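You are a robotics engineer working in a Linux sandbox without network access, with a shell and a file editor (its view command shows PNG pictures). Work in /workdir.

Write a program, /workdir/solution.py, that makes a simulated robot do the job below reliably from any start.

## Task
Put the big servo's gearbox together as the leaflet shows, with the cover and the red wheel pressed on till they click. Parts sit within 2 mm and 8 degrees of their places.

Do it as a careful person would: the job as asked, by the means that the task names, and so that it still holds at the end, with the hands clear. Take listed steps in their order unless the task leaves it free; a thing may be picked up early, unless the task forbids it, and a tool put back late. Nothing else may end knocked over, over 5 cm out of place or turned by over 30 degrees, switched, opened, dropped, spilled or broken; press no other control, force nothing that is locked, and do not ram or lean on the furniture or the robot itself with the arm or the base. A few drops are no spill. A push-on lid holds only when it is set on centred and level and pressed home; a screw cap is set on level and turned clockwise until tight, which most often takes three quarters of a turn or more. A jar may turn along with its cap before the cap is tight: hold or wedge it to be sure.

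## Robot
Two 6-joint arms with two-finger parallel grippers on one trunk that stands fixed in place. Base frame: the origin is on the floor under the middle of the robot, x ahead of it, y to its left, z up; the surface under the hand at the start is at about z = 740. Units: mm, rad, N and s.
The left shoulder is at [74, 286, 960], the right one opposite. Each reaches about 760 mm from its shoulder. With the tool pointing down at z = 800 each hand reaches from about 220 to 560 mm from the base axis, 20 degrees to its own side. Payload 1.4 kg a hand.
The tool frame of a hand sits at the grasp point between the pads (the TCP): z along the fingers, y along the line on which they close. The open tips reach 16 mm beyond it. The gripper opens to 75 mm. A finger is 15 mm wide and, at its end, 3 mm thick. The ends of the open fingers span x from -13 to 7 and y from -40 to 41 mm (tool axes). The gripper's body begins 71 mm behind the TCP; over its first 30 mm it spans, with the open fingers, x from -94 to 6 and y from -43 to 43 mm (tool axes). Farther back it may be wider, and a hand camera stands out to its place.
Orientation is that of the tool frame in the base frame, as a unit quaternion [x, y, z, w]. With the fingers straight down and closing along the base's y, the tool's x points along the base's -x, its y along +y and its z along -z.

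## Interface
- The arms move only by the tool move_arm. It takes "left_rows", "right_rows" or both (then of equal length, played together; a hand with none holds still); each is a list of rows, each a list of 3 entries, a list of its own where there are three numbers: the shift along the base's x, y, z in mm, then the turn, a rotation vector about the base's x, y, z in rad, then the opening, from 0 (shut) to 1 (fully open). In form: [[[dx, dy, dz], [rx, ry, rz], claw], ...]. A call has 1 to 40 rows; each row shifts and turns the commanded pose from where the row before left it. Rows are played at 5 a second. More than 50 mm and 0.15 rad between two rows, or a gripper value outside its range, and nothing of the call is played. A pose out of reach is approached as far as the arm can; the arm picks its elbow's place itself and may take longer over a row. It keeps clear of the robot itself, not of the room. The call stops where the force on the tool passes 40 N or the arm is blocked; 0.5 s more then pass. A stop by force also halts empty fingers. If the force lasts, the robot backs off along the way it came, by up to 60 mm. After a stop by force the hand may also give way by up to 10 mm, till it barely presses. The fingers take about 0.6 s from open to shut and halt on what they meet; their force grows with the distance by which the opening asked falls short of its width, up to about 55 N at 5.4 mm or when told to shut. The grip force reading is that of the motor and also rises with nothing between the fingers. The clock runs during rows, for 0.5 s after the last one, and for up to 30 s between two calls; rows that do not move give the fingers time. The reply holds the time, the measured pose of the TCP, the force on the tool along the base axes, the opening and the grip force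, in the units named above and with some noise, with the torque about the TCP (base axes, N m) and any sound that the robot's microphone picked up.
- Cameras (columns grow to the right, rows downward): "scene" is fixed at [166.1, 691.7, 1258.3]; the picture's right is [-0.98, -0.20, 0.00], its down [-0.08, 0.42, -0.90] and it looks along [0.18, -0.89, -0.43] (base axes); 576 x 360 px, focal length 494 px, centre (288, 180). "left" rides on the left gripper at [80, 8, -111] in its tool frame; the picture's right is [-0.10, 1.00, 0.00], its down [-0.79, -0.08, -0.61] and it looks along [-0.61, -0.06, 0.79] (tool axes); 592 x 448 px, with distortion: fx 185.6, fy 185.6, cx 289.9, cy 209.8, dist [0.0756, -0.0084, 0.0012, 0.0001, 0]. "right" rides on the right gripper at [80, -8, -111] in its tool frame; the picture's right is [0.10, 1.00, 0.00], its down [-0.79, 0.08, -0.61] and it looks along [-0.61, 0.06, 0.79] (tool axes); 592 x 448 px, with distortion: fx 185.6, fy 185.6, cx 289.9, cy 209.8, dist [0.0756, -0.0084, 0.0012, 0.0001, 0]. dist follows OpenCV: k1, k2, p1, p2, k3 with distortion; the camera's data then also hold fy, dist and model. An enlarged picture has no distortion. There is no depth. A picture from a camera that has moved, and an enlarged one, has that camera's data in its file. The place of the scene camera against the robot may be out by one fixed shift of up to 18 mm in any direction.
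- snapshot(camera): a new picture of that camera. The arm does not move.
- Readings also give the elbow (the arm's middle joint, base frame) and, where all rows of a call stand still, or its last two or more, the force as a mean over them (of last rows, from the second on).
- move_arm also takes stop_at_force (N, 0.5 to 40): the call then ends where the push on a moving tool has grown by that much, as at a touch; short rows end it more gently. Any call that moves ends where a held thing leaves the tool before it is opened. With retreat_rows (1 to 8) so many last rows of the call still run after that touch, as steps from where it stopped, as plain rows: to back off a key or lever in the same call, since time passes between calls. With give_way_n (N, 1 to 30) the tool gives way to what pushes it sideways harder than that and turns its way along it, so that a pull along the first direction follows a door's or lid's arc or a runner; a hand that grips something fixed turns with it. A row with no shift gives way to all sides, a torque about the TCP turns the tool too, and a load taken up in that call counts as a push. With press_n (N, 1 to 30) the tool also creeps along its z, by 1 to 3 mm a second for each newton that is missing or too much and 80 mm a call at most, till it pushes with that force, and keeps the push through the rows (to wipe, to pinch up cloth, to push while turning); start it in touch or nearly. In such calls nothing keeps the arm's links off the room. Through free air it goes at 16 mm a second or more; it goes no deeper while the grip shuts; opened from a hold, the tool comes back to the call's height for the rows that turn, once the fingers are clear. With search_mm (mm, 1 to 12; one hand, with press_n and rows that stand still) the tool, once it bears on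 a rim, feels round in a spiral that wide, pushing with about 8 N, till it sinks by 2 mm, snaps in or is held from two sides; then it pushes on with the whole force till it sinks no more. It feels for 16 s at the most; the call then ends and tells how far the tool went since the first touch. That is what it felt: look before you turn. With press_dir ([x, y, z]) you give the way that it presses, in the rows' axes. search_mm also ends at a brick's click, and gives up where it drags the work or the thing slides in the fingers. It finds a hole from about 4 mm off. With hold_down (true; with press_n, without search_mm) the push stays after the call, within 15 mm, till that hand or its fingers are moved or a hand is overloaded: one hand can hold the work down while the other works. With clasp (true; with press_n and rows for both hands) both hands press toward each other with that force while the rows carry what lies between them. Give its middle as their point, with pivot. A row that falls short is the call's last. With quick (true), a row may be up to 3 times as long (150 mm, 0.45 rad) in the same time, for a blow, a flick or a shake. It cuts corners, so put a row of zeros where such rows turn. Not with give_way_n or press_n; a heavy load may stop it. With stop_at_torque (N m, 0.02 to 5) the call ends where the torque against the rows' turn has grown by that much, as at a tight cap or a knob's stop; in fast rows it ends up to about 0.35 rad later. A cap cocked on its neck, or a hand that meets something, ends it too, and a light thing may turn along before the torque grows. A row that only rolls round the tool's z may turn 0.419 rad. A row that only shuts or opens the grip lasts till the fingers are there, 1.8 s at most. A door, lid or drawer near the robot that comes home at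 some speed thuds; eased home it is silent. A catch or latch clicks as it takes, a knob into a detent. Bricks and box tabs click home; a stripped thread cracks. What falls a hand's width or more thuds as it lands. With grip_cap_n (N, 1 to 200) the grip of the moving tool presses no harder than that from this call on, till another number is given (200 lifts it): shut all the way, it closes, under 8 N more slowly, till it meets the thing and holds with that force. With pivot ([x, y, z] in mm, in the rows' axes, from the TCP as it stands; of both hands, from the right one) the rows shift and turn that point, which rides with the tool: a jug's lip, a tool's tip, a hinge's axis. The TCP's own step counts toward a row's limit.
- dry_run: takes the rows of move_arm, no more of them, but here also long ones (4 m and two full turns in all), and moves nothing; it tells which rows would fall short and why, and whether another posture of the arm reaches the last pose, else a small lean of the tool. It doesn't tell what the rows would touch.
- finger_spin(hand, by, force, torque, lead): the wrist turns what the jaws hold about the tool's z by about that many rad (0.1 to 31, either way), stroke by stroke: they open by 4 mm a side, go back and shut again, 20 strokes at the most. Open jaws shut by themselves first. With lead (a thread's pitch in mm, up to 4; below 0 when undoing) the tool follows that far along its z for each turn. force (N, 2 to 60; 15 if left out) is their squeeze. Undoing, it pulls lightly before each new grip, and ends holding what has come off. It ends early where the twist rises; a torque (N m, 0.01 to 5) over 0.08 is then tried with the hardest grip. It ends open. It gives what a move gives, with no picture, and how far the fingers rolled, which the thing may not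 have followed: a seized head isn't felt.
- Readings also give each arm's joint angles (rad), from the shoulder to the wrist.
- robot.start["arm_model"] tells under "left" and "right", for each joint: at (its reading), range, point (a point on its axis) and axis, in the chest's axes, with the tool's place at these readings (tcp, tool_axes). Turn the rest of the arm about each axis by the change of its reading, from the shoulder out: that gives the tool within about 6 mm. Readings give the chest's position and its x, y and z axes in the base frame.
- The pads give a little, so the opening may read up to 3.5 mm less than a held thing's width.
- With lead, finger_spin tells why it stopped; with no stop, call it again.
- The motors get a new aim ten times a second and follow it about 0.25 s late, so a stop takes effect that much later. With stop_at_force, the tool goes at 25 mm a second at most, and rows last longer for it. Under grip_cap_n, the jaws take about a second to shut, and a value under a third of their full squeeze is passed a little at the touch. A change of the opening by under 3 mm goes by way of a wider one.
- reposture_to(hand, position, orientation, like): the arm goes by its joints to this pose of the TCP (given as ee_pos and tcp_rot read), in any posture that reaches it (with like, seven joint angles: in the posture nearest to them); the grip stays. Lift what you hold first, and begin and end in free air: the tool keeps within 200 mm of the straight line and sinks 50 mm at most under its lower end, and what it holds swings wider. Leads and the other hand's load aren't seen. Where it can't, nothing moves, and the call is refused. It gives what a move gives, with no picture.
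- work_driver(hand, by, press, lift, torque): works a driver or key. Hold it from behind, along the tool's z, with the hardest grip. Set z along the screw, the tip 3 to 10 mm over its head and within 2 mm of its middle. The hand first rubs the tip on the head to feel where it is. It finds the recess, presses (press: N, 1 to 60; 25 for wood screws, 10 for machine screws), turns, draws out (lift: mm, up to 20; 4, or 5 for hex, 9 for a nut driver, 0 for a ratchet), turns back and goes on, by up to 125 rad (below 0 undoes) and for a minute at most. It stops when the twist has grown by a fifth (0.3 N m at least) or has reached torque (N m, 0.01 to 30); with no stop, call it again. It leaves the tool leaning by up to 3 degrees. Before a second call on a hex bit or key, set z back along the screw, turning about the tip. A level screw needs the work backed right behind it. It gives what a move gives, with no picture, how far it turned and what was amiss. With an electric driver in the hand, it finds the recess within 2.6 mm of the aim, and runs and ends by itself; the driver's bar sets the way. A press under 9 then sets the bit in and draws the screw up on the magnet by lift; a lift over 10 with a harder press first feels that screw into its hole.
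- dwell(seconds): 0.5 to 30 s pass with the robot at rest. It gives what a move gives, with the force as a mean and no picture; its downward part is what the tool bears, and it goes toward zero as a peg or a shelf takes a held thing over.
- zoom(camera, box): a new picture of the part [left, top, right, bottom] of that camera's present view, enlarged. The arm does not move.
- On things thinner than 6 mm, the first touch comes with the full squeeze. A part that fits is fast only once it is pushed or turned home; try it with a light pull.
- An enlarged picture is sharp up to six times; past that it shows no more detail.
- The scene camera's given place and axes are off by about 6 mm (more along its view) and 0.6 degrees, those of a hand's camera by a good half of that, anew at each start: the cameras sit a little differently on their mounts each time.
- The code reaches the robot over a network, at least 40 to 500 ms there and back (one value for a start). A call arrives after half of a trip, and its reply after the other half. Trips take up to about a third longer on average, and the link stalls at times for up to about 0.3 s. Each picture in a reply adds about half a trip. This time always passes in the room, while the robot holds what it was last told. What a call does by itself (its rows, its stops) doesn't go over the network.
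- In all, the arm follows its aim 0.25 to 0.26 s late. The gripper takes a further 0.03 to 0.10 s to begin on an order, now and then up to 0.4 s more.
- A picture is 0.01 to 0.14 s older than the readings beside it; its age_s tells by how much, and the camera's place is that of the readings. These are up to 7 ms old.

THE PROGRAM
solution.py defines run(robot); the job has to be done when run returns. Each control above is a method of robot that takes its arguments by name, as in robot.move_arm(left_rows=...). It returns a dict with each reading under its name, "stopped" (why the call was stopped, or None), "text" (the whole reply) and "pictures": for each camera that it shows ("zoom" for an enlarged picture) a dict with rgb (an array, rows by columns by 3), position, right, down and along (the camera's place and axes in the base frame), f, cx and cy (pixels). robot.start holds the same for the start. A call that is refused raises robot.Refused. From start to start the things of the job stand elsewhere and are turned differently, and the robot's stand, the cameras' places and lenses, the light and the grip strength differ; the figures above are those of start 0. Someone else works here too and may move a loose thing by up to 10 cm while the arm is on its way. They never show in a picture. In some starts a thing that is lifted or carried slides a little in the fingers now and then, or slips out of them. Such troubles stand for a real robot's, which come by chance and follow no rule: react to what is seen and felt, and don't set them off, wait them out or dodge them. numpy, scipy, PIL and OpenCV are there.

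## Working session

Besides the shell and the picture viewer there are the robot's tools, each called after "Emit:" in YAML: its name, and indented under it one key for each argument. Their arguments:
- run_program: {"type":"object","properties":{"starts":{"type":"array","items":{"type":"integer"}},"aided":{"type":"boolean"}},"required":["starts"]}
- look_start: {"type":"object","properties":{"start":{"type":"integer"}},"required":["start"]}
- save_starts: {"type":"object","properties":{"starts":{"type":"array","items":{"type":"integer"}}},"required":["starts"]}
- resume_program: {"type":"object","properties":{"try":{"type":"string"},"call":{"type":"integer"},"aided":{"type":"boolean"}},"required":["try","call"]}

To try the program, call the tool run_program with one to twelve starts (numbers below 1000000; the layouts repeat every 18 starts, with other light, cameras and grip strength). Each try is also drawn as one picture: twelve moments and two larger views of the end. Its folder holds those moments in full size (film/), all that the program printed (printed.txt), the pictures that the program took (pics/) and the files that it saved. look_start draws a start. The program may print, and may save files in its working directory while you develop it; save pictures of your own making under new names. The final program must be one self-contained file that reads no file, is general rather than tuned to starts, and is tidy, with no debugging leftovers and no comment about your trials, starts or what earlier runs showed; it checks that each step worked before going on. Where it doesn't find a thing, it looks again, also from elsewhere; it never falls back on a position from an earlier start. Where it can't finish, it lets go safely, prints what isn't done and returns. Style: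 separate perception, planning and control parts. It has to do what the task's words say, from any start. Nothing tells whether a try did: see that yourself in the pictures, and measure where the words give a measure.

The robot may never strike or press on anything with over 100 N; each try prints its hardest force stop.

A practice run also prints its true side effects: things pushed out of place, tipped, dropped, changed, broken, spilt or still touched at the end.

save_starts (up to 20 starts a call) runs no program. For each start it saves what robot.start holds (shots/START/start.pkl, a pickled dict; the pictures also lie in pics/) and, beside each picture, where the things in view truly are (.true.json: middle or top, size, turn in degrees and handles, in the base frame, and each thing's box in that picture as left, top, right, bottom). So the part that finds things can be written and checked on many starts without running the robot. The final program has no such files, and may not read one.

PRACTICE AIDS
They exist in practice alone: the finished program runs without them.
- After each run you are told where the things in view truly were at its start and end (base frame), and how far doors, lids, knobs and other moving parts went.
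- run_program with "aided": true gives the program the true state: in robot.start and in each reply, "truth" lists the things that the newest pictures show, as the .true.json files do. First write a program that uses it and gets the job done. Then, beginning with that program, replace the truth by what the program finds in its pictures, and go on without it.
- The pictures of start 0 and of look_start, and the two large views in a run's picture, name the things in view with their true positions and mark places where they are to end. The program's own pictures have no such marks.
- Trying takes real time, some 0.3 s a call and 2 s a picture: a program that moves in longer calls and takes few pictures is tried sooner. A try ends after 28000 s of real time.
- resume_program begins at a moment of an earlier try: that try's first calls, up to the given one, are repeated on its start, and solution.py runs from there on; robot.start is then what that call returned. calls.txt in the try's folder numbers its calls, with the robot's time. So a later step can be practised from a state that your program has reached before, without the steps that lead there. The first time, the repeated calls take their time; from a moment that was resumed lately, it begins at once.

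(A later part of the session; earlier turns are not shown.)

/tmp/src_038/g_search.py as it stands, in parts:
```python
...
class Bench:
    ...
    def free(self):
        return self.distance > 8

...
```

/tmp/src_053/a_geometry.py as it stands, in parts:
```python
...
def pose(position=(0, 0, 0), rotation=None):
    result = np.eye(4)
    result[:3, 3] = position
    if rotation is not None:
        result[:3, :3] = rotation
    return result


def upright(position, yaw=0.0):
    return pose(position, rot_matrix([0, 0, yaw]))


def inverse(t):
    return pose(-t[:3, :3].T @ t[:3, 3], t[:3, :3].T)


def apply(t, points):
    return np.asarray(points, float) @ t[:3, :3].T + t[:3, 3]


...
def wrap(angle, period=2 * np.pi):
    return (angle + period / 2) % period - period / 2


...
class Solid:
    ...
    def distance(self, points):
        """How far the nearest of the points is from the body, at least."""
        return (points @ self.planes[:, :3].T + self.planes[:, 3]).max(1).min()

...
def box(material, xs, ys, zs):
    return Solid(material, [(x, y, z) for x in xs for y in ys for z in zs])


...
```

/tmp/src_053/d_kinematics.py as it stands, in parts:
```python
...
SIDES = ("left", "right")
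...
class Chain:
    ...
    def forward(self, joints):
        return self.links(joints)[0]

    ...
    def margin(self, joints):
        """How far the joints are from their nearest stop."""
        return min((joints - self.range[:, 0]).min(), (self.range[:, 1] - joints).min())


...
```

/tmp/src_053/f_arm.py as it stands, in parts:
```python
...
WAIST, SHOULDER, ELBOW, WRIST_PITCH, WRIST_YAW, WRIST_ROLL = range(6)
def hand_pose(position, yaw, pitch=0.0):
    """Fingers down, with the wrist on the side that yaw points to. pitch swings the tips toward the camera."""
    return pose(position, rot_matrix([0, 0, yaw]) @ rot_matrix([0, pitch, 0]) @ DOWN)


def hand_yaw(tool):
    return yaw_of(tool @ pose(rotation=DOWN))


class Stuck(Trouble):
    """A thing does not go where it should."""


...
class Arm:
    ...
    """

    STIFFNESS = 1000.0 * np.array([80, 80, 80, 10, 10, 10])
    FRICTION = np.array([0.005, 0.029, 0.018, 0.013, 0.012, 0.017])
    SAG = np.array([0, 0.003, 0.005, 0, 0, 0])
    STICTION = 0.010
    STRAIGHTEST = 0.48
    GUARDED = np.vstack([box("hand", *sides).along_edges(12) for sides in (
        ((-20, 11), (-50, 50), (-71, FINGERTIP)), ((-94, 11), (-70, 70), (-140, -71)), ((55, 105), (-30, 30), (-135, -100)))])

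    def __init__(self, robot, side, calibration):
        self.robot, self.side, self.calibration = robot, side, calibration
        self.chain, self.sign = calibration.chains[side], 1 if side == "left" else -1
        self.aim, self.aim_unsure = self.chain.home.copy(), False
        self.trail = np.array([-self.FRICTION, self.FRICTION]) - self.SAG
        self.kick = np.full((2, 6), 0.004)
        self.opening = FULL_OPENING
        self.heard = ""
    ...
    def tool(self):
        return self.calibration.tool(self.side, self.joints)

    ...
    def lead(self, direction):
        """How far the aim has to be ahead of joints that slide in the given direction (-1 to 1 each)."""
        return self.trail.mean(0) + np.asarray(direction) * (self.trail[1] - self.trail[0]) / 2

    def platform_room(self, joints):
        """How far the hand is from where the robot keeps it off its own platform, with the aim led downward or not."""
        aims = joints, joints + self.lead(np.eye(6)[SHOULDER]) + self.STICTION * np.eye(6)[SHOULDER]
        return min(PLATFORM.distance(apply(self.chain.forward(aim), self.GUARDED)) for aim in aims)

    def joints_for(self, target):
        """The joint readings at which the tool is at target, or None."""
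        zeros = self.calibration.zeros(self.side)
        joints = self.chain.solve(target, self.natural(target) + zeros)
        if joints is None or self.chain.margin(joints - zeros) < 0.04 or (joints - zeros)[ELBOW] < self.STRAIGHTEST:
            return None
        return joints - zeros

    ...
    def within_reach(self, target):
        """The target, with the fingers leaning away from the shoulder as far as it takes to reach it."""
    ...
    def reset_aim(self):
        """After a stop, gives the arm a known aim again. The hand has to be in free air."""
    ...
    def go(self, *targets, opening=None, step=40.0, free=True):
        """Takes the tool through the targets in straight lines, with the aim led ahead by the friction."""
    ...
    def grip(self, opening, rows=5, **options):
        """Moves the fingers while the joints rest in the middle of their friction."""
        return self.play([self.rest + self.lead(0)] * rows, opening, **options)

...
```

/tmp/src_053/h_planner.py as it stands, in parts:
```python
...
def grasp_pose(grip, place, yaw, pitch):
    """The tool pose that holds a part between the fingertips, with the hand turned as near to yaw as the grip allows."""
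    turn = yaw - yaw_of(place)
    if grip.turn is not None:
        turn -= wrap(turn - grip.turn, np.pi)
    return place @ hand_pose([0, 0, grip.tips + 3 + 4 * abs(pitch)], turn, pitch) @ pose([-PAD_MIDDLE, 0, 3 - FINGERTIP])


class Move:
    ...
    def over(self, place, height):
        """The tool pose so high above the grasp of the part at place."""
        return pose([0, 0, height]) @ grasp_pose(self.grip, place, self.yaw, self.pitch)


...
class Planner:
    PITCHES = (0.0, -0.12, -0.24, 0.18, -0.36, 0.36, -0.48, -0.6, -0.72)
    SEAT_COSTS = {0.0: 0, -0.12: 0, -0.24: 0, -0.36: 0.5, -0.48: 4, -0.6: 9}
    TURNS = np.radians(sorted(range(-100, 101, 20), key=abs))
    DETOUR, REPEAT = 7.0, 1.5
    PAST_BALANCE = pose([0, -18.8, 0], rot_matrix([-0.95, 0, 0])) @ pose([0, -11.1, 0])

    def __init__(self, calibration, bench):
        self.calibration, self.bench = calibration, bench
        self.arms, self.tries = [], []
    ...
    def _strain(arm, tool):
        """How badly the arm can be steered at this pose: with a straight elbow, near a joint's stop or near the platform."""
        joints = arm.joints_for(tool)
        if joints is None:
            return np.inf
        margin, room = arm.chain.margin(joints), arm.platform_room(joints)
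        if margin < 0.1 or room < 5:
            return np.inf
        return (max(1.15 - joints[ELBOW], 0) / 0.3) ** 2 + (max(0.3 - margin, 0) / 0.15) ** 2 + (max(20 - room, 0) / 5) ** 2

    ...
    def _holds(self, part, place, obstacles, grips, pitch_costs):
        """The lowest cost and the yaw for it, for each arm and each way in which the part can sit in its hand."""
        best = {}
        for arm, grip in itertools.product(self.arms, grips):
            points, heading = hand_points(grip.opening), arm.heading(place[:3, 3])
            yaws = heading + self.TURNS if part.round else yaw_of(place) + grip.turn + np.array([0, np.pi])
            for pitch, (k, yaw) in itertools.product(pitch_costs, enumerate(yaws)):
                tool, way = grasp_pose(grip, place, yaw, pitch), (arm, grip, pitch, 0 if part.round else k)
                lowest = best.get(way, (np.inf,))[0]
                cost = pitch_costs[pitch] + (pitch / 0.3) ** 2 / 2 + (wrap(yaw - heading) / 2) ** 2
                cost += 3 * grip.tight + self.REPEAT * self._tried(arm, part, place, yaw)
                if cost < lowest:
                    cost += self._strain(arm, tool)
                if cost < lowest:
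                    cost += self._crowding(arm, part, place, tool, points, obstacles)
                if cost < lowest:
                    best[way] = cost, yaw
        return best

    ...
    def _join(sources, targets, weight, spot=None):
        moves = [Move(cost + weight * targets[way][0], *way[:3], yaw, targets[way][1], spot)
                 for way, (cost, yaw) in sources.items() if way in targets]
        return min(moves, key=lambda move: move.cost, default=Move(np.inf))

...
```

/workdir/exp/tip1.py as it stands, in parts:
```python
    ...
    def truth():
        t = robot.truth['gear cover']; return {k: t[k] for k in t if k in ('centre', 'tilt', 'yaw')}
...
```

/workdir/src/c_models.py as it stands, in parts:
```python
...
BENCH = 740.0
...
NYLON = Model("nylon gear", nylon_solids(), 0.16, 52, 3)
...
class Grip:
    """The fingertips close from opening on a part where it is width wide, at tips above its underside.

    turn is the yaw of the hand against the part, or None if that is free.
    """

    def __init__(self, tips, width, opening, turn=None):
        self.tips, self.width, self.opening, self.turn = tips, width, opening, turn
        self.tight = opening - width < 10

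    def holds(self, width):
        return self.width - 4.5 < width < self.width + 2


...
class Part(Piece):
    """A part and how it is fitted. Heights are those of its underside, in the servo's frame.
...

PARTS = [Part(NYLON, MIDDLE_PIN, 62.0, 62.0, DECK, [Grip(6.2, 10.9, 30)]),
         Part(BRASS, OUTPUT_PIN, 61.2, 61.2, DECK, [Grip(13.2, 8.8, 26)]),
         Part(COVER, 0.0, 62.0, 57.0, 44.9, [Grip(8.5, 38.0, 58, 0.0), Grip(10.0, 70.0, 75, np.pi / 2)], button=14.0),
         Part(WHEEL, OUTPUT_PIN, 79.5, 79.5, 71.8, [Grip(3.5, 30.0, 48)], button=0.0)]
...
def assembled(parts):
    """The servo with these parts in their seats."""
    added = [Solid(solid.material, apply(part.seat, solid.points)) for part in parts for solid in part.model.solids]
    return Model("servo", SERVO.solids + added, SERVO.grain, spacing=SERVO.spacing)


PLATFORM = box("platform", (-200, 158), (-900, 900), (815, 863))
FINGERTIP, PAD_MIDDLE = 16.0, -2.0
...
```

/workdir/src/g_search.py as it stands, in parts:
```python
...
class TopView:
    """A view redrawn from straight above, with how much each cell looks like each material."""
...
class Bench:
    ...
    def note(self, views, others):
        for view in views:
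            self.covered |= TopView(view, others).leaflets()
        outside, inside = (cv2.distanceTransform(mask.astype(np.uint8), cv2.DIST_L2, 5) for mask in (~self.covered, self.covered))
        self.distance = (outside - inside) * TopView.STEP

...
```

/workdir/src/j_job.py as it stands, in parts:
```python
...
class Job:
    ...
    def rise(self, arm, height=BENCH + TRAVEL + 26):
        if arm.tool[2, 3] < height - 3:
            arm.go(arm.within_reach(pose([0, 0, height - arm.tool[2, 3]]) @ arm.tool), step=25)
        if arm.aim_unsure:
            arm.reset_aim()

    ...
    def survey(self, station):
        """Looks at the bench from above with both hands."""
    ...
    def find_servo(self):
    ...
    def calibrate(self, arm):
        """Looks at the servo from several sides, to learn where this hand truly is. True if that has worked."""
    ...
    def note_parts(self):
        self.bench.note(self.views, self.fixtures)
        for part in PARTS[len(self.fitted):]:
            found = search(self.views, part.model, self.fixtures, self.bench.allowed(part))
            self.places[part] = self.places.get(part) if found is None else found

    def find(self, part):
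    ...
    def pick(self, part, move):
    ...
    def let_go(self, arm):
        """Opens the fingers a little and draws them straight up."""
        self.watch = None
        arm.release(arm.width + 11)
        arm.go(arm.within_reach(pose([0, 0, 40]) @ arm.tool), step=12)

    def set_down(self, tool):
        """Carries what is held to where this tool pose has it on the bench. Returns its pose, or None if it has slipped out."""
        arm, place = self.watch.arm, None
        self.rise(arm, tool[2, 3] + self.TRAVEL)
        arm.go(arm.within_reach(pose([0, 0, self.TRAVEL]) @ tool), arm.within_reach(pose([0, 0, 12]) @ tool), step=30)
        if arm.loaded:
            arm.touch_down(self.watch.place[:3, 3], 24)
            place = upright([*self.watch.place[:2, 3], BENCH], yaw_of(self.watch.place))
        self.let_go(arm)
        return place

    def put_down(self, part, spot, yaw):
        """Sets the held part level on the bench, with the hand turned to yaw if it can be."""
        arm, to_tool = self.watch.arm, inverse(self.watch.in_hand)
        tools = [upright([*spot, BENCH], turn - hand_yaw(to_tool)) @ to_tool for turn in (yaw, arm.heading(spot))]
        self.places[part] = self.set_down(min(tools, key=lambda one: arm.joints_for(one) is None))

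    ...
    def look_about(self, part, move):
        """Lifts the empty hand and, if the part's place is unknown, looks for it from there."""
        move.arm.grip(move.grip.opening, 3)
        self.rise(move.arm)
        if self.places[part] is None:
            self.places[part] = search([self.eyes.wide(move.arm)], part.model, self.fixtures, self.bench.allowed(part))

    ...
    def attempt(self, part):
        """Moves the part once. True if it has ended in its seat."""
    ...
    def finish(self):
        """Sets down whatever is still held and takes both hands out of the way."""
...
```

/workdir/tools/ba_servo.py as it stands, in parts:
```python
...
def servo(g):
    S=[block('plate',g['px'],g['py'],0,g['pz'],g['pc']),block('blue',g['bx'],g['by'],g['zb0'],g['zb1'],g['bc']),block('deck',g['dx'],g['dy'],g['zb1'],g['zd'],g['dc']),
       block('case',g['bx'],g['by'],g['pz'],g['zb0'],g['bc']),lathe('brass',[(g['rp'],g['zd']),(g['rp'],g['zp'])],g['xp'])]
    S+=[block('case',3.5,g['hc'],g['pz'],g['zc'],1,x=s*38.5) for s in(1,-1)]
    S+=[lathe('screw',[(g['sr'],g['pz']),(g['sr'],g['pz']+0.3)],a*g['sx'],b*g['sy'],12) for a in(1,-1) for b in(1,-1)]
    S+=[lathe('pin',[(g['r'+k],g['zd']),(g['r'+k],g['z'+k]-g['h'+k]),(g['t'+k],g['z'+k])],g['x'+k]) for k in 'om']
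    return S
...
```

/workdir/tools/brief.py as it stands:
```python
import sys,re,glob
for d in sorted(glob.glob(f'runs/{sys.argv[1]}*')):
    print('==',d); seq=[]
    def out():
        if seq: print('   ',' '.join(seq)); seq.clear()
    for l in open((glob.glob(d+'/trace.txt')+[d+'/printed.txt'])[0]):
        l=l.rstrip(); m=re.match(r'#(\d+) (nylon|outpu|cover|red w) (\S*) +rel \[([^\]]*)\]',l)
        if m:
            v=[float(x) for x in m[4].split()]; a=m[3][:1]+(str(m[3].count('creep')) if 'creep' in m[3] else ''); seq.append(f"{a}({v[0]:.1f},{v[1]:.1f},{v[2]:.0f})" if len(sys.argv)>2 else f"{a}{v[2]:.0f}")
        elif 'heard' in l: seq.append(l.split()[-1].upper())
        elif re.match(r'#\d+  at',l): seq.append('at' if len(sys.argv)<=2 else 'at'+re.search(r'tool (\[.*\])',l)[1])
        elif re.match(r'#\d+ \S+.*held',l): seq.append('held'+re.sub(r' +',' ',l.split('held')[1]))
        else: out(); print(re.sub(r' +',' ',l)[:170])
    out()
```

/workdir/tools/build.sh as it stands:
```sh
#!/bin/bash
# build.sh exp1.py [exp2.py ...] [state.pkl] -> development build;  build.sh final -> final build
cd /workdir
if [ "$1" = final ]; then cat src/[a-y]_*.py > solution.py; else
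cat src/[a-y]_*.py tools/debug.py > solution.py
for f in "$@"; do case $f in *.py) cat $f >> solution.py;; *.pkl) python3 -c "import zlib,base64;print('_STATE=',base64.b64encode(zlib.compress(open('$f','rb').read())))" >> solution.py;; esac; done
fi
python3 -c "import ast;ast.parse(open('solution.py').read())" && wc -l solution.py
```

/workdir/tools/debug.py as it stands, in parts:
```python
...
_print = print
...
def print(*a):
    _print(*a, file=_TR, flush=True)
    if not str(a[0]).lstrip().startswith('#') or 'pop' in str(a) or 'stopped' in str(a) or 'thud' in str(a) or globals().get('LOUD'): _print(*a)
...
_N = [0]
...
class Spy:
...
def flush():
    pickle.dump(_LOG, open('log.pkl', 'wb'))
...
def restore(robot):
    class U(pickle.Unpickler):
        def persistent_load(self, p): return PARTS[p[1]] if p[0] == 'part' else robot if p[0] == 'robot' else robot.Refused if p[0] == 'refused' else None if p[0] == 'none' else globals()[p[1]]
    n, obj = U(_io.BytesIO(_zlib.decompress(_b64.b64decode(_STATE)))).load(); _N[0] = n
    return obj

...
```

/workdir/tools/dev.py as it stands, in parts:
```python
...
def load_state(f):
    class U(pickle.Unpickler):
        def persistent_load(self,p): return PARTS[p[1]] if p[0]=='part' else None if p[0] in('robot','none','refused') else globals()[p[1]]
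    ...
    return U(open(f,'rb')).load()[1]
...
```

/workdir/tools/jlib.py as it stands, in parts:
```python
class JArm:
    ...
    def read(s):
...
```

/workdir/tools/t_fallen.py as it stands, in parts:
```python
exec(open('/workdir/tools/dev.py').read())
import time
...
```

```bash
cd /workdir; python3 - <<'EOF'
def sub(f,a,b):
    s=open(f).read(); assert s.count(a)==1,(f,a,s.count(a)); open(f,'w').write(s.replace(a,b))
f='src/f_arm.py'
sub(f,'''class Stuck(Trouble):''','''def way_up(tool):
    """The step for each mm that a hand rises: straight up, or back along the fingers where they point under the platform."""
    return tool[:3, 2] / tool[2, 2] if tool[0, 3] < 240 and tool[0, 2] < 0 else np.array([0, 0, 1.0])


def raised(tool, height):
    return pose(height * way_up(tool)) @ tool


class Stuck(Trouble):''')
sub(f,'''        ((-20, 11), (-50, 50), (-71, FINGERTIP)), ((-94, 11), (-70, 70), (-140, -71)), ((55, 105), (-30, 30), (-135, -100)))])
''','''        ((-19, 7), (-41, 41), (-73, 12)), ((-91, 5), (-60, 60), (-100, -46)), ((57, 97), (-18, 18), (-129, -112)))])
    KEEP_OUT = [box("platform", (-200, 166), (-900, 900), (793, 862)),
                box("shoulder", (-200, 112), (235, 365), (793, 1000)), box("shoulder", (-200, 112), (-365, -235), (793, 1000))]
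''')
sub(f,'''    def platform_room(self, joints):
        """How far the hand is from where the robot keeps it off its own platform, with the aim led downward or not."""
        aims = joints, joints + self.lead(np.eye(6)[SHOULDER]) + self.STICTION * np.eye(6)[SHOULDER]
        return min(PLATFORM.distance(apply(self.chain.forward(aim), self.GUARDED)) for aim in aims)
''','''    def body_room(self, joints):
        """How far the hand stays from where the robot keeps it off its own body, with the aim led down and on its way up."""
        aims = joints, joints + self.lead(np.eye(6)[SHOULDER]) + self.STICTION * np.eye(6)[SHOULDER]
        points = np.vstack([apply(self.chain.forward(aim), self.GUARDED) for aim in aims])
        heights = range(0, 121, 20) if points[:, 0].min() < 200 else [0]
        way = way_up(self.calibration.tool(self.side, joints))
        return min(solid.distance(points + height * way) for solid in self.KEEP_OUT for height in heights)
''')
f='src/h_planner.py'
sub(f,'return pose([0, 0, height]) @ grasp_pose(self.grip, place, self.yaw, self.pitch)','return raised(grasp_pose(self.grip, place, self.yaw, self.pitch), height)')
sub(f,'0.36, -0.48, -0.6, -0.72)','0.36, -0.48, 0.48, -0.6, 0.6, -0.72)')
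sub(f,'''near a joint's stop or near the platform."""''','''near a joint's stop or near the body."""''')
sub(f,'arm.platform_room(joints)','arm.body_room(joints)')
sub(f,'room < 5:','room < 0:')
sub(f,'(max(20 - room, 0) / 5) ** 2','(max(16 - room, 0) / 4) ** 2')
f='src/j_job.py'
sub(f,'arm.within_reach(pose([0, 0, height - arm.tool[2, 3]]) @ arm.tool)','arm.within_reach(raised(arm.tool, height - arm.tool[2, 3]))')
sub(f,'''draws them straight up."""''','''draws them up."""''')
sub(f,'arm.within_reach(pose([0, 0, 40]) @ arm.tool)','arm.within_reach(raised(arm.tool, 40))')
sub(f,'arm.go(arm.within_reach(pose([0, 0, self.TRAVEL]) @ tool), arm.within_reach(pose([0, 0, 12]) @ tool), step=30)','arm.go(*(arm.within_reach(raised(tool, height)) for height in (self.TRAVEL, 12)), step=30)')
EOF
cat > /tmp/cov.py <<'EOF'
exec(open('/workdir/tools/dev.py').read())
import time
job=load_state('/workdir/runs/055_start3002/state_134.pkl'); P=job.planner; P.tries=[]
for s in SIDES: job.calibration.errors[s][:6]=0
P.bench.distance=np.full(TopView.CORE.shape,np.inf)
part=PARTS[int(sys.argv[1])]
for yaw in ([0] if part.round else [float(a) for a in sys.argv[2:]]):
    print(part.name,'yaw',yaw)
    for x in (150,165,180,195,210,230):
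        row=[]
        for y in (-280,-200,-120,-40,60,140):
            place=upright([x,y,BENCH],np.radians(yaw))
            h=P._holds(part,place,[],part.grips,dict.fromkeys(P.PITCHES,0))
            if h:
                k=min(h,key=lambda k:h[k][0]); t=grasp_pose(k[1],place,h[k][1],k[2])
                row.append(f"{k[0].side[0]}{part.grips.index(k[1])} c{h[k][0]:4.1f} p{k[2]:5.2f} y{np.degrees(wrap(h[k][1])):4.0f} r{k[0].body_room(k[0].joints_for(t)):3.0f}")
            else: row.append(' '*25+'-')
        print(x,' | '.join(row),flush=True)
EOF
export OMP_NUM_THREADS=1 OPENBLAS_NUM_THREADS=1; time (python3 /tmp/cov.py 0 > /tmp/c0.txt & python3 /tmp/cov.py 2 0 22 45 67 90 135 > /tmp/c2.txt; wait); cat /tmp/c0.txt /tmp/c2.txt
```

```text
nylon gear yaw 0
150                          - |                          - | l0 c23.2 p 0.60 y   2 r  2 |                          - | r0 c25.7 p 0.60 y  -4 r  0 | r0 c23.5 p 0.60 y  -2 r  2
165 r0 c14.9 p 0.60 y  -9 r  6 | r0 c12.4 p 0.60 y   4 r  7 | r0 c10.9 p 0.60 y  -0 r  9 | r0 c11.8 p 0.60 y   8 r  8 | l0 c11.0 p 0.60 y  -6 r  9 | r0 c12.7 p 0.60 y  -3 r  9
180 r0 c 2.6 p 0.60 y  10 r 13 | r0 c 2.1 p 0.60 y  -0 r 19 | r0 c 2.3 p 0.60 y  -4 r 17 | r0 c 2.3 p 0.60 y   5 r 16 | l0 c 2.3 p 0.60 y  -3 r 18 | l0 c 2.2 p 0.60 y -13 r 15
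195 r0 c 0.7 p 0.36 y   8 r 19 | r0 c 0.8 p 0.36 y  17 r 15 | r0 c 0.8 p 0.36 y  13 r 18 | r0 c 1.1 p 0.36 y  23 r 14 | l0 c 0.9 p 0.36 y -21 r 15 | l0 c 0.8 p 0.36 y -10 r 19
210 r0 c 0.4 p 0.18 y  28 r 15 | r0 c 0.7 p 0.36 y  34 r 18 | r0 c 0.6 p 0.18 y  30 r 13 | r0 c 0.8 p 0.36 y  20 r 20 | l0 c 0.8 p 0.36 y -38 r 15 | l0 c 0.2 p 0.18 y -27 r 16
230 r0 c 0.2 p 0.18 y   7 r 19 | r0 c 0.2 p 0.18 y  31 r 18 | r0 c 0.2 p 0.18 y  47 r 17 | r0 c 0.3 p 0.18 y  37 r 15 | l0 c 0.3 p 0.18 y -35 r 15 | l0 c 0.2 p 0.18 y -43 r 18
cover yaw 0.0
150                          - |                          - | l0 c25.9 p 0.60 y   0 r  0 | l0 c25.6 p 0.60 y   0 r  0 | r0 c25.6 p 0.60 y   0 r  0 | r0 c27.4 p 0.60 y   0 r  0
165 r0 c12.2 p 0.60 y   0 r  8 | r0 c12.0 p 0.60 y   0 r  9 | r0 c11.5 p 0.60 y   0 r  9 | r0 c11.5 p 0.60 y   0 r 10 | l0 c11.5 p 0.60 y   0 r 10 | l0 c11.4 p 0.60 y   0 r 10
180 r0 c 3.4 p 0.60 y   0 r 17 | r0 c 3.6 p 0.60 y   0 r 17 | r0 c 3.7 p 0.60 y   0 r 19 | r0 c 3.8 p 0.60 y   0 r 20 | l0 c 3.7 p 0.60 y   0 r 20 | l0 c 3.7 p 0.60 y   0 r 18
195 r0 c 1.3 p 0.48 y   0 r 25 | r0 c 1.4 p 0.48 y   0 r 25 | r0 c 1.5 p 0.48 y   0 r 26 | r0 c 1.6 p 0.48 y   0 r 25 | r0 c 1.6 p 0.48 y   0 r 23 | l0 c 1.9 p 0.48 y   0 r 26
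210 r0 c 0.7 p 0.36 y   0 r 27 | r0 c 0.8 p 0.36 y   0 r 26 | r0 c 0.9 p 0.36 y   0 r 24 | r0 c 1.0 p 0.36 y   0 r 23 | l0 c 1.0 p 0.36 y   0 r 24 | l0 c 0.9 p 0.36 y   0 r 25
230 r0 c 0.2 p 0.18 y   0 r 21 | r0 c 0.3 p 0.18 y   0 r 20 | r0 c 0.3 p 0.18 y   0 r 19 | r0 c 0.4 p 0.18 y   0 r 17 | l0 c 0.4 p 0.18 y   0 r 17 | l0 c 0.3 p 0.18 y   0 r 19
cover yaw 22.0
150                          - |                          - |                          - |                          - |                          - |                          -
165                          - | l0 c25.2 p 0.60 y  22 r  0 |                          - |                          - |                          - |                          -
180 r0 c 8.1 p 0.60 y  22 r  7 | r0 c 7.5 p 0.60 y  22 r  8 | r0 c 6.8 p 0.60 y  22 r  8 | r0 c 6.9 p 0.60 y  22 r  8 | l0 c 7.6 p 0.60 y  22 r  8 | l0 c 8.0 p 0.60 y  22 r  8
195 r0 c 2.0 p 0.60 y  22 r 17 | r0 c 2.0 p 0.48 y  22 r 14 | r0 c 1.8 p 0.36 y  22 r 14 | r0 c 1.8 p 0.36 y  22 r 14 | r0 c 1.8 p 0.36 y  22 r 14 | l0 c 2.4 p 0.60 y  22 r 18
210 r0 c 0.7 p 0.36 y  22 r 22 | r0 c 0.7 p 0.36 y  22 r 22 | r0 c 0.8 p 0.36 y  22 r 23 | r0 c 0.8 p 0.36 y  22 r 22 | r0 c 0.9 p 0.36 y  22 r 19 | l0 c 1.1 p 0.36 y  22 r 23
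230 r0 c 0.2 p 0.18 y  22 r 20 | r0 c 0.2 p 0.18 y  22 r 19 | r0 c 0.2 p 0.18 y  22 r 18 | r0 c 0.3 p 0.18 y  22 r 16 | r0 c 0.6 p 0.18 y  22 r 14 | l0 c 0.5 p 0.18 y  22 r 19
cover yaw 45.0
150                          - |                          - |                          - |                          - |                          - |                          -
165                          - |                          - |                          - |                          - |                          - |                          -
180                          - |                          - |                          - |                          - |                          - |                          -
195 r0 c15.4 p 0.60 y  45 r  1 | l0 c13.5 p 0.60 y  45 r  4 | r0 c13.1 p 0.60 y  45 r  3 | r0 c12.7 p 0.60 y  45 r  3 | l0 c14.8 p 0.60 y  45 r  2 | l0 c15.4 p 0.60 y  45 r  2
210 r0 c 2.1 p 0.60 y  45 r 16 | r0 c 2.0 p 0.60 y  45 r 17 | r0 c 1.8 p 0.48 y  45 r 13 | r0 c 1.7 p 0.48 y  45 r 14 | l0 c 2.7 p 0.48 y  45 r 13 | l0 c 2.6 p 0.60 y  45 r 17
230 r0 c 0.3 p 0.18 y  45 r 20 | r0 c 0.2 p 0.18 y  45 r 20 | r0 c 0.2 p 0.18 y  45 r 19 | r0 c 0.2 p 0.18 y  45 r 17 | r0 c 0.3 p 0.18 y  45 r 15 | l0 c 0.8 p 0.18 y  45 r 19
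cover yaw 67.0
150                          - |                          - |                          - |                          - |                          - |                          -
165                          - |                          - |                          - |                          - |                          - |                          -
180 r1 c11.7 p 0.60 y -23 r  6 | r1 c11.9 p 0.60 y -23 r  6 | r1 c11.5 p 0.60 y -23 r  7 | r1 c10.9 p 0.60 y -23 r  7 | l1 c10.1 p 0.60 y -23 r  8 | l1 c10.1 p 0.60 y -23 r  8
195 r1 c 5.0 p 0.48 y -23 r 13 | r1 c 5.2 p 0.48 y -23 r 13 | r1 c 5.1 p 0.48 y -23 r 13 | l1 c 4.6 p 0.48 y -23 r 16 | l1 c 4.4 p 0.48 y -23 r 15 | l1 c 4.5 p 0.48 y -23 r 14
210 r1 c 3.8 p 0.36 y -23 r 21 | r1 c 4.0 p 0.36 y -23 r 21 | r1 c 4.1 p 0.36 y -23 r 22 | l1 c 3.9 p 0.36 y -23 r 21 | l1 c 3.8 p 0.36 y -23 r 23 | l1 c 3.8 p 0.36 y -23 r 23
230 r0 c 2.2 p 0.48 y  67 r 13 | r0 c 1.8 p 0.48 y  67 r 13 | r0 c 1.6 p 0.48 y  67 r 14 | r0 c 1.5 p 0.48 y  67 r 14 | l0 c 2.9 p 0.48 y  67 r 13 | l0 c 2.9 p 0.48 y  67 r 13
cover yaw 90.0
150                          - |                          - |                          - |                          - |                          - |                          -
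165 r1 c13.0 p 0.60 y   0 r  8 | r1 c12.8 p 0.60 y   0 r  9 | r1 c12.4 p 0.60 y   0 r  9 | r1 c12.4 p 0.60 y   0 r 10 | l1 c12.4 p 0.60 y   0 r 10 | l1 c12.3 p 0.60 y   0 r 10
180 r1 c 5.0 p 0.60 y   0 r 15 | r1 c 5.1 p 0.60 y   0 r 16 | r1 c 5.2 p 0.60 y   0 r 17 | r1 c 5.3 p 0.60 y   0 r 19 | l1 c 5.3 p 0.60 y   0 r 19 | l1 c 5.2 p 0.60 y   0 r 17
195 r1 c 4.3 p 0.48 y   0 r 23 | r1 c 4.4 p 0.48 y   0 r 24 | r1 c 4.5 p 0.48 y   0 r 25 | r1 c 4.6 p 0.48 y   0 r 26 | l1 c 4.6 p 0.48 y   0 r 26 | l1 c 4.5 p 0.48 y   0 r 25
210 r1 c 3.7 p 0.36 y   0 r 27 | r1 c 3.8 p 0.36 y   0 r 27 | r1 c 3.9 p 0.36 y   0 r 26 | r1 c 4.0 p 0.36 y   0 r 24 | l1 c 4.0 p 0.36 y   0 r 25 | l1 c 3.9 p 0.36 y   0 r 26
230 r1 c 3.2 p 0.18 y   0 r 22 | r1 c 3.3 p 0.18 y   0 r 21 | r1 c 3.3 p 0.18 y   0 r 20 | r1 c 3.4 p 0.18 y   0 r 18 | l1 c 3.4 p 0.18 y   0 r 18 | l1 c 3.3 p 0.18 y   0 r 20
cover yaw 135.0
150                          - |                          - |                          - |                          - |                          - |                          -
165                          - |                          - |                          - |                          - |                          - |                          -
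180                          - |                          - |                          - |                          - |                          - |                          -
195 r0 c15.9 p 0.60 y -45 r  1 | l1 c16.4 p 0.60 y  45 r  4 | r1 c16.0 p 0.60 y  45 r  3 | r0 c15.5 p 0.60 y -45 r  2 | l0 c12.2 p 0.60 y -45 r  3 | l0 c12.8 p 0.60 y -45 r  3
210 r0 c 2.2 p 0.60 y -45 r 16 | r0 c 2.5 p 0.60 y -45 r 16 | r0 c 2.7 p 0.60 y -45 r 16 | r0 c 2.8 p 0.60 y -45 r 17 | l0 c 1.6 p 0.48 y -45 r 14 | l0 c 1.7 p 0.48 y -45 r 13
230 r0 c 0.4 p 0.18 y -45 r 19 | r0 c 0.6 p 0.18 y -45 r 19 | r0 c 0.8 p 0.18 y -45 r 19 | l0 c 0.2 p 0.18 y -45 r 15 | l0 c 0.2 p 0.18 y -45 r 18 | l0 c 0.2 p 0.18 y -45 r 20
real	3m36.040s
user	5m11.593s
sys	0m0.305s
```

```bash
cd /workdir; python3 - <<'EOF'
def sub(f,a,b):
    s=open(f).read(); assert s.count(a)==1,(f,a,s.count(a)); open(f,'w').write(s.replace(a,b))
f='src/c_models.py'
sub(f,'''    turn is the yaw of the hand against the part, or None if that is free.
    """

    def __init__(self, tips, width, opening, turn=None):
        self.tips, self.width, self.opening, self.turn = tips, width, opening, turn
''','''    turn is the yaw of the hand against the part, or None if that is free. shift is the x of the grasp on the part.
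    """

    def __init__(self, tips, width, opening, turn=None, shift=0.0):
        self.tips, self.width, self.opening, self.turn, self.shift = tips, width, opening, turn, shift
''')
sub(f,'''PARTS = [Part(NYLON''','''COVER_GRIPS = [Grip(8.5, 38.0, 58, 0.0, shift) for shift in (0, -20, 20)] + [Grip(10.0, 70.0, 75, np.pi / 2)]
PARTS = [Part(NYLON''')
sub(f,'[Grip(8.5, 38.0, 58, 0.0), Grip(10.0, 70.0, 75, np.pi / 2)], button','COVER_GRIPS, button')
f='src/h_planner.py'
sub(f,'hand_pose([0, 0, grip.tips + 3','hand_pose([grip.shift, 0, grip.tips + 3')
sub(f,'cost += 3 * grip.tight + self.REPEAT','cost += 3 * grip.tight + abs(grip.shift) / 8 + self.REPEAT')
EOF
cat > exp/adopt.py <<'EOF'
def run(robot):
    robot = Spy(robot); job = restore(robot); _N[0] = 153
    try:
        r = robot.dwell(seconds=0.5)
        for arm in job.arms:
            arm.note(r); arm.opening = 75.0; arm.reset_aim()
        job.parked.clear(); job.watch = None
        job.places[PARTS[2]] = None
        for part in PARTS[len(job.fitted):]:
            if not any(job.attempt(part) for _ in range(4)): break
            job.fitted.append(part); job.assembly = assembled(job.fitted)
        job.finish()
    finally: flush()
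EOF
tools/build.sh exp/adopt.py runs/055_start3002/state_134.pkl
```

```text
2032 solution.py
```

Emit:
resume_program:
  try: "054_start3002"
  call: 153
  aided: true

```text
start 3002: the program ran to its end; ended at 500 s after 164 calls; force stops 0; side effects: none; picture: runs/059_start3002/film.png
truly, at the start (base frame, mm): nylon gear middle [417.0, -235.0, 746.0], turned 67.0 degrees; output gear middle [392.0, -162.0, 753.0], turned 38.0 degrees; gear cover middle [253.0, -147.0, 751.0], turned -76.0 degrees; servo wheel middle [283.0, -59.0, 745.0], turned 134.0 degrees; new propeller middle [345.0, -350.0, 746.0], turned 0.0 degrees; spinner nut middle [280.0, -415.0, 755.0], turned -90.0 degrees; cracked propeller middle [215.0, -490.0, 746.0], turned -90.0 degrees; leaflet middle [632.0, -47.0, 873.0], turned -99.0 degrees; leaflet middle [634.0, -520.0, 873.0], turned -90.0 degrees
truly, at the end (base frame, mm): nylon gear middle [385.0, -21.0, 798.0], turned 116.0 degrees; output gear middle [385.0, -40.0, 806.0], turned 53.0 degrees; gear cover middle [385.0, -30.0, 797.0], turned -90.0 degrees; servo wheel middle [385.0, -40.0, 818.0], turned 91.0 degrees; spinner nut middle [280.0, -415.0, 755.0], turned -90.0 degrees; cracked propeller middle [215.0, -490.0, 746.0], turned -90.0 degrees; new propeller middle [345.0, -350.0, 746.0], turned 0.0 degrees; scrap tray middle [335.0, -695.0, 752.0], turned -90.0 degrees; leaflet middle [634.0, -520.0, 873.0], turned -90.0 degrees
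```

```bash
cd /workdir; python3 tools/brief.py 059; cat > exp/near.py <<'EOF'
def stage(job, robot, part, y, yaw, grip, room):
    for _ in range(3):
        try:
            place = job.find(part)
            others = [(o.model, job.places[o]) for o in PARTS[len(job.fitted) + 1:] if job.places[o] is not None]
            holds = job.planner._holds(part, place, job.fixtures + others, grip, {0.6: 0, 0.48: 2, 0.36: 8})
            move = Planner._join(holds, holds, 0)
            if move.arm is None: _print('no hold'); return
            job.pick(part, move); break
        except job.troubles as e:
            _print('trouble', e); job.watch = None; job.look_about(part, move)
    else: return
    arm = move.arm; to_tool = inverse(job.watch.in_hand); best = None
    for yy in (y, -y, y / 3, -y / 3, 2 * y):
        for x in range(140, 260, 2):
            there = upright([x, yy, BENCH], yaw - hand_yaw(to_tool)); j = arm.joints_for(there @ to_tool)
            if j is not None and arm.chain.margin(j) > 0.1 and arm.body_room(j) > room and all(np.linalg.norm(w[:2, 3] - [x + 40, yy]) > 90 for _, w in others):
                if best is None or x < best[0] - 6: best = x, yy
                break
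    job.put_down(part, best, yaw); job.rise(arm); job.places[part] = None
    job.survey(job.STATIONS[0])
    t = robot.truth[{'cover': 'gear cover', 'red wheel': 'servo wheel'}.get(part.name, part.name)]
    _print('STAGED', part.name, best, 'truth', t['centre'], t.get('yaw'), _N[0])
def run(robot):
    robot = Spy(robot); job = Job(robot); rng = np.random.default_rng(int(abs(robot.start['left_ee_pos'][0]) * 10))
    try:
        job.find_servo()
        nearer_first = sorted(job.arms, key=lambda one: -one.sign * job.calibration.servo[1, 3])
        job.planner.arms = [arm for arm in nearer_first if job.calibrate(arm) or job.calibrate(arm)]
        job.note_parts()
        for part in PARTS:
            stage(job, robot, part, rng.uniform(-220, 150), 0.0 if part.round else rng.uniform(-0.8, 0.8), part.grips[:1] if part.round else part.grips[3:] if rng.random() < 0.3 else part.grips[:3], 7)
            if not any(job.attempt(part) for _ in range(6)): _print('FAILED', part.name); break
            job.fitted.append(part); job.assembly = assembled(job.fitted)
        job.finish()
    finally: flush()
EOF
tools/build.sh exp/near.py
```

```text
== runs/059_start3002
#175 PLAN cover at [ 197. -177.] yaw 105 tilt 0: right grip 70.0 cost 17.4 pitch 0.48 yaw 375->315 RELAY [ 326. -126.] 45
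    at at at at at at held [ 8.7 0.17 -25.13] [28.8 -0.4] w 69.4 0.85 0.97
#210 PLAN cover at [ 320. -127.] yaw 47 tilt 0: right grip 38.0 cost 0.4 pitch 0.0 yaw 47->91
    at at at at held [ 2.5 -0.13 -24.51] [-0.6 0.2] w 37.0 0.94 0.98 g96 g81 g70 c370 c370 e53 e53 w53 e53 w53 e53 w53 e53 w48 SNAP
#271 SEATED cover True t 425 [-0.1 0.1 -0.1 0.1 0.2 -0. ] 0.97 1.00
#271 PLAN red wheel at [288. -50.] yaw 3 tilt 0: right grip 30.0 cost 0.0 pitch 0.0 yaw 68->39
    at at at held [ 2.17 -0.06 -19.16] [0.1 0.3] w 28.4 0.76 0.79 g114 g98 g88 c387 c187 e75 e72 SNAP
#315 SEATED red wheel True t 494 [ 0.2 0.2 -0.3 0.5 -0.3 0.6] 0.99 0.95
2054 solution.py
```

Emit:
run_program:
  starts: [14,2,5,7,9,16]
  aided: true

```text
start 14: the program crashed; ended at 225 s after 139 calls; force stops 0; side effects: none; picture: runs/060_start14/film.png
truly, at the start (base frame, mm): nylon gear middle [417.0, -235.0, 746.0], turned 67.0 degrees; output gear middle [392.0, -162.0, 753.0], turned 38.0 degrees; gear cover middle [253.0, -147.0, 751.0], turned -76.0 degrees; servo wheel middle [283.0, -59.0, 745.0], turned 134.0 degrees; new propeller middle [345.0, -350.0, 746.0], turned 0.0 degrees; spinner nut middle [280.0, -415.0, 755.0], turned -90.0 degrees; cracked propeller middle [215.0, -490.0, 746.0], turned -90.0 degrees; leaflet middle [632.0, -47.0, 873.0], turned -99.0 degrees; leaflet middle [634.0, -520.0, 873.0], turned -90.0 degrees
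truly, at the end (base frame, mm): nylon gear middle [166.0, 107.0, 746.0], turned 135.0 degrees; output gear middle [392.0, -162.0, 753.0], turned 38.0 degrees; gear cover middle [253.0, -147.0, 751.0], turned -76.0 degrees; servo wheel middle [283.0, -59.0, 745.0], turned 134.0 degrees; new propeller middle [345.0, -350.0, 746.0], turned 0.0 degrees; spinner nut middle [280.0, -415.0, 755.0], turned -90.0 degrees; cracked propeller middle [215.0, -490.0, 746.0], turned -90.0 degrees; leaflet middle [632.0, -47.0, 873.0], turned -99.0 degrees; leaflet middle [634.0, -520.0, 873.0], turned -90.0 degrees
STAGED nylon gear (164, 110.29788814564252) truth [166.0, 107.0, 746.0] 135.0 89
Traceback (most recent call last):
  File "solution.py", line 2051, in run
    if not any(job.attempt(part) for _ in range(6)): _print('FAILED', part.name); break
           ~~~^^^^^^^^^^^^^^^^^^^^^^^^^^^^^^^^^^^^^
  File "solution.py", line 2051, in <genexpr>
    if not any(job.attempt(part) for _ in range(6)): _print('FAILED', part.name); break
               ~~~~~~~~~~~^^^^^^
  File "solution.py", line 2006, in _attempt2
    checkpoint(self); return _attempt(self, part)
                             ~~~~~~~~^^^^^^^^^^^^
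  File "solution.py", line 1865, in attempt
    place = self.find(part)
  File "solution.py", line 1693, in find
    raise NotFound(f"the {part.name} is not found")
<run_path>.NotFound: the nylon gear is not found

start 2: the program crashed; ended at 327 s after 205 calls; force stops 0; side effects: none; picture: runs/060_start2/film.png
truly, at the start (base frame, mm): nylon gear middle [449.0, -1.0, 746.0], turned -82.0 degrees; output gear middle [427.0, -132.0, 753.0], turned 44.0 degrees; gear cover middle [286.0, -46.0, 751.0], turned -3.0 degrees; servo wheel middle [277.0, 43.0, 745.0], turned -145.0 degrees; new propeller middle [345.0, -350.0, 746.0], turned 0.0 degrees; spinner nut middle [280.0, -415.0, 755.0], turned -90.0 degrees; leaflet middle [608.0, -29.0, 873.0], turned -97.0 degrees; cracked propeller middle [215.0, -490.0, 746.0], turned -90.0 degrees
truly, at the end (base frame, mm): nylon gear middle [152.0, -350.0, 746.0], turned -22.0 degrees; output gear middle [427.0, -132.0, 753.0], turned 44.0 degrees; gear cover middle [286.0, -46.0, 751.0], turned -3.0 degrees; servo wheel middle [277.0, 43.0, 745.0], turned -145.0 degrees; new propeller middle [345.0, -350.0, 746.0], turned -2.0 degrees; spinner nut middle [280.0, -415.0, 755.0], turned -90.0 degrees; cracked propeller middle [215.0, -490.0, 746.0], turned -90.0 degrees; leaflet middle [649.0, -33.0, 873.0], turned -92.0 degrees; leaflet middle [634.0, -520.0, 873.0], turned -90.0 degrees
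trouble the fingers do not get round the nylon gear
STAGED nylon gear (140, -358.0199554456774) truth [152.0, -350.0, 746.0] -22.0 155
Traceback (most recent call last):
  File "solution.py", line 2051, in run
    if not any(job.attempt(part) for _ in range(6)): _print('FAILED', part.name); break
           ~~~^^^^^^^^^^^^^^^^^^^^^^^^^^^^^^^^^^^^^
  File "solution.py", line 2051, in <genexpr>
    if not any(job.attempt(part) for _ in range(6)): _print('FAILED', part.name); break
               ~~~~~~~~~~~^^^^^^
  File "solution.py", line 2006, in _attempt2
    checkpoint(self); return _attempt(self, part)
                             ~~~~~~~~^^^^^^^^^^^^
  File "solution.py", line 1865, in attempt
    place = self.find(part)
  File "solution.py", line 1693, in find
    raise NotFound(f"the {part.name} is not found")
<run_path>.NotFound: the nylon gear is not found

start 5: the program crashed; ended at 235 s after 143 calls; force stops 0; side effects: none; picture: runs/060_start5/film.png
truly, at the start (base frame, mm): nylon gear middle [227.0, 57.0, 746.0], turned 66.0 degrees; output gear middle [337.0, 84.0, 753.0], turned -85.0 degrees; gear cover middle [234.0, -36.0, 751.0], turned -83.0 degrees; servo wheel middle [305.0, -82.0, 745.0], turned 106.0 degrees; new propeller middle [345.0, -350.0, 746.0], turned 0.0 degrees; spinner nut middle [280.0, -415.0, 755.0], turned -90.0 degrees; leaflet middle [610.0, -19.0, 873.0], turned -89.0 degrees; cracked propeller middle [215.0, -490.0, 746.0], turned -90.0 degrees
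truly, at the end (base frame, mm): nylon gear middle [175.0, 49.0, 746.0], turned 102.0 degrees; output gear middle [337.0, 84.0, 753.0], turned -85.0 degrees; gear cover middle [234.0, -36.0, 751.0], turned -83.0 degrees; servo wheel middle [305.0, -82.0, 745.0], turned 106.0 degrees; new propeller middle [345.0, -350.0, 746.0], turned 0.0 degrees; spinner nut middle [280.0, -415.0, 755.0], turned -90.0 degrees; cracked propeller middle [215.0, -490.0, 746.0], turned -90.0 degrees; leaflet middle [610.0, -19.0, 873.0], turned -89.0 degrees; leaflet middle [634.0, -520.0, 873.0], turned -90.0 degrees
STAGED nylon gear (166, 52.06250473861064) truth [175.0, 49.0, 746.0] 102.0 93
Traceback (most recent call last):
  File "solution.py", line 2051, in run
    if not any(job.attempt(part) for _ in range(6)): _print('FAILED', part.name); break
           ~~~^^^^^^^^^^^^^^^^^^^^^^^^^^^^^^^^^^^^^
  File "solution.py", line 2051, in <genexpr>
    if not any(job.attempt(part) for _ in range(6)): _print('FAILED', part.name); break
               ~~~~~~~~~~~^^^^^^
  File "solution.py", line 2006, in _attempt2
    checkpoint(self); return _attempt(self, part)
                             ~~~~~~~~^^^^^^^^^^^^
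  File "solution.py", line 1865, in attempt
    place = self.find(part)
  File "solution.py", line 1693, in find
    raise NotFound(f"the {part.name} is not found")
<run_path>.NotFound: the nylon gear is not found

start 7: the program crashed; ended at 230 s after 142 calls; force stops 0; side effects: none; picture: runs/060_start7/film.png
truly, at the start (base frame, mm): nylon gear middle [260.0, -214.0, 746.0], turned 84.0 degrees; output gear middle [300.0, -70.0, 753.0], turned 146.0 degrees; gear cover middle [384.0, 38.0, 751.0], turned -71.0 degrees; servo wheel middle [308.0, -148.0, 745.0], turned 162.0 degrees; new propeller middle [395.0, -400.0, 746.0], turned 0.0 degrees; spinner nut middle [330.0, -465.0, 755.0], turned -90.0 degrees; leaflet middle [602.0, -86.0, 873.0], turned -104.0 degrees; cracked propeller middle [265.0, -540.0, 746.0], turned -90.0 degrees
truly, at the end (base frame, mm): nylon gear middle [168.0, -104.0, 52.0], turned 107.0 degrees; output gear middle [300.0, -70.0, 753.0], turned 146.0 degrees; gear cover middle [384.0, 38.0, 751.0], turned -71.0 degrees; servo wheel middle [308.0, -148.0, 745.0], turned 162.0 degrees; new propeller middle [395.0, -400.0, 746.0], turned 0.0 degrees; spinner nut middle [330.0, -465.0, 755.0], turned -90.0 degrees; leaflet middle [602.0, -86.0, 873.0], turned -104.0 degrees; cracked propeller middle [265.0, -540.0, 746.0], turned -90.0 degrees
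   #81 text: heard: thud
STAGED nylon gear (156, -121.87166017253388) truth [168.0, -104.0, 52.0] 107.0 91
Traceback (most recent call last):
  File "solution.py", line 2051, in run
    if not any(job.attempt(part) for _ in range(6)): _print('FAILED', part.name); break
           ~~~^^^^^^^^^^^^^^^^^^^^^^^^^^^^^^^^^^^^^
  File "solution.py", line 2051, in <genexpr>
    if not any(job.attempt(part) for _ in range(6)): _print('FAILED', part.name); break
               ~~~~~~~~~~~^^^^^^
  File "solution.py", line 2006, in _attempt2
    checkpoint(self); return _attempt(self, part)
                             ~~~~~~~~^^^^^^^^^^^^
  File "solution.py", line 1865, in attempt
    place = self.find(part)
  File "solution.py", line 1693, in find
    raise NotFound(f"the {part.name} is not found")
<run_path>.NotFound: the nylon gear is not found

start 9: the program crashed; ended at 271 s after 151 calls; force stops 0; side effects: none; picture: runs/060_start9/film.png
truly, at the start (base frame, mm): nylon gear middle [437.0, -53.0, 746.0], turned 140.0 degrees; output gear middle [398.0, 255.0, 753.0], turned 56.0 degrees; gear cover middle [276.0, -56.0, 751.0], turned 13.0 degrees; servo wheel middle [359.0, 139.0, 745.0], turned 8.0 degrees; new propeller middle [395.0, -250.0, 746.0], turned 0.0 degrees; spinner nut middle [330.0, -315.0, 755.0], turned -90.0 degrees; cracked propeller middle [265.0, -390.0, 746.0], turned -90.0 degrees; leaflet middle [702.0, 42.0, 873.0], turned -101.0 degrees
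truly, at the end (base frame, mm): nylon gear middle [170.0, 126.0, 52.0], turned -159.0 degrees; output gear middle [398.0, 255.0, 753.0], turned 56.0 degrees; gear cover middle [276.0, -56.0, 751.0], turned 13.0 degrees; servo wheel middle [359.0, 139.0, 745.0], turned 8.0 degrees; spinner nut middle [330.0, -315.0, 755.0], turned -90.0 degrees; new propeller middle [395.0, -250.0, 746.0], turned 0.0 degrees; cracked propeller middle [265.0, -390.0, 746.0], turned -90.0 degrees; scrap tray middle [385.0, -595.0, 752.0], turned -90.0 degrees; leaflet middle [684.0, -420.0, 873.0], turned -90.0 degrees; leaflet middle [702.0, 42.0, 873.0], turned -101.0 degrees
   #91 text: heard: thud
STAGED nylon gear (164, 134.2051471102451) truth [170.0, 126.0, 52.0] -159.0 101
Traceback (most recent call last):
  File "solution.py", line 2051, in run
    if not any(job.attempt(part) for _ in range(6)): _print('FAILED', part.name); break
           ~~~^^^^^^^^^^^^^^^^^^^^^^^^^^^^^^^^^^^^^
  File "solution.py", line 2051, in <genexpr>
    if not any(job.attempt(part) for _ in range(6)): _print('FAILED', part.name); break
               ~~~~~~~~~~~^^^^^^
  File "solution.py", line 2006, in _attempt2
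    checkpoint(self); return _attempt(self, part)
                             ~~~~~~~~^^^^^^^^^^^^
  File "solution.py", line 1865, in attempt
    place = self.find(part)
  File "solution.py", line 1693, in find
    raise NotFound(f"the {part.name} is not found")
<run_path>.NotFound: the nylon gear is not found

start 16: the program crashed; ended at 226 s after 143 calls; force stops 0; side effects: none; picture: runs/060_start16/film.png
truly, at the start (base frame, mm): nylon gear middle [366.0, 12.0, 746.0], turned -93.0 degrees; output gear middle [310.0, 209.0, 753.0], turned 90.0 degrees; gear cover middle [277.0, -41.0, 751.0], turned 111.0 degrees; servo wheel middle [432.0, 42.0, 745.0], turned -154.0 degrees; new propeller middle [345.0, -200.0, 746.0], turned 0.0 degrees; spinner nut middle [280.0, -265.0, 755.0], turned -90.0 degrees; cracked propeller middle [215.0, -340.0, 746.0], turned -90.0 degrees; leaflet middle [640.0, 107.0, 873.0], turned -88.0 degrees
truly, at the end (base frame, mm): nylon gear middle [174.0, 141.0, 746.0], turned -43.0 degrees; output gear middle [310.0, 209.0, 753.0], turned 90.0 degrees; gear cover middle [277.0, -41.0, 751.0], turned 111.0 degrees; servo wheel middle [432.0, 42.0, 745.0], turned -154.0 degrees; spinner nut middle [280.0, -265.0, 755.0], turned -90.0 degrees; new propeller middle [345.0, -200.0, 746.0], turned 0.0 degrees; cracked propeller middle [215.0, -340.0, 746.0], turned -90.0 degrees; leaflet middle [640.0, 107.0, 873.0], turned -88.0 degrees; leaflet middle [634.0, -370.0, 873.0], turned -90.0 degrees; scrap tray middle [335.0, -545.0, 752.0], turned -90.0 degrees
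STAGED nylon gear (146, 145.2812809684753) truth [174.0, 141.0, 746.0] -43.0 93
Traceback (most recent call last):
  File "solution.py", line 2051, in run
    if not any(job.attempt(part) for _ in range(6)): _print('FAILED', part.name); break
           ~~~^^^^^^^^^^^^^^^^^^^^^^^^^^^^^^^^^^^^^
  File "solution.py", line 2051, in <genexpr>
    if not any(job.attempt(part) for _ in range(6)): _print('FAILED', part.name); break
               ~~~~~~~~~~~^^^^^^
  File "solution.py", line 2006, in _attempt2
    checkpoint(self); return _attempt(self, part)
                             ~~~~~~~~^^^^^^^^^^^^
  File "solution.py", line 1865, in attempt
    place = self.find(part)
  File "solution.py", line 1693, in find
    raise NotFound(f"the {part.name} is not found")
<run_path>.NotFound: the nylon gear is not found
```

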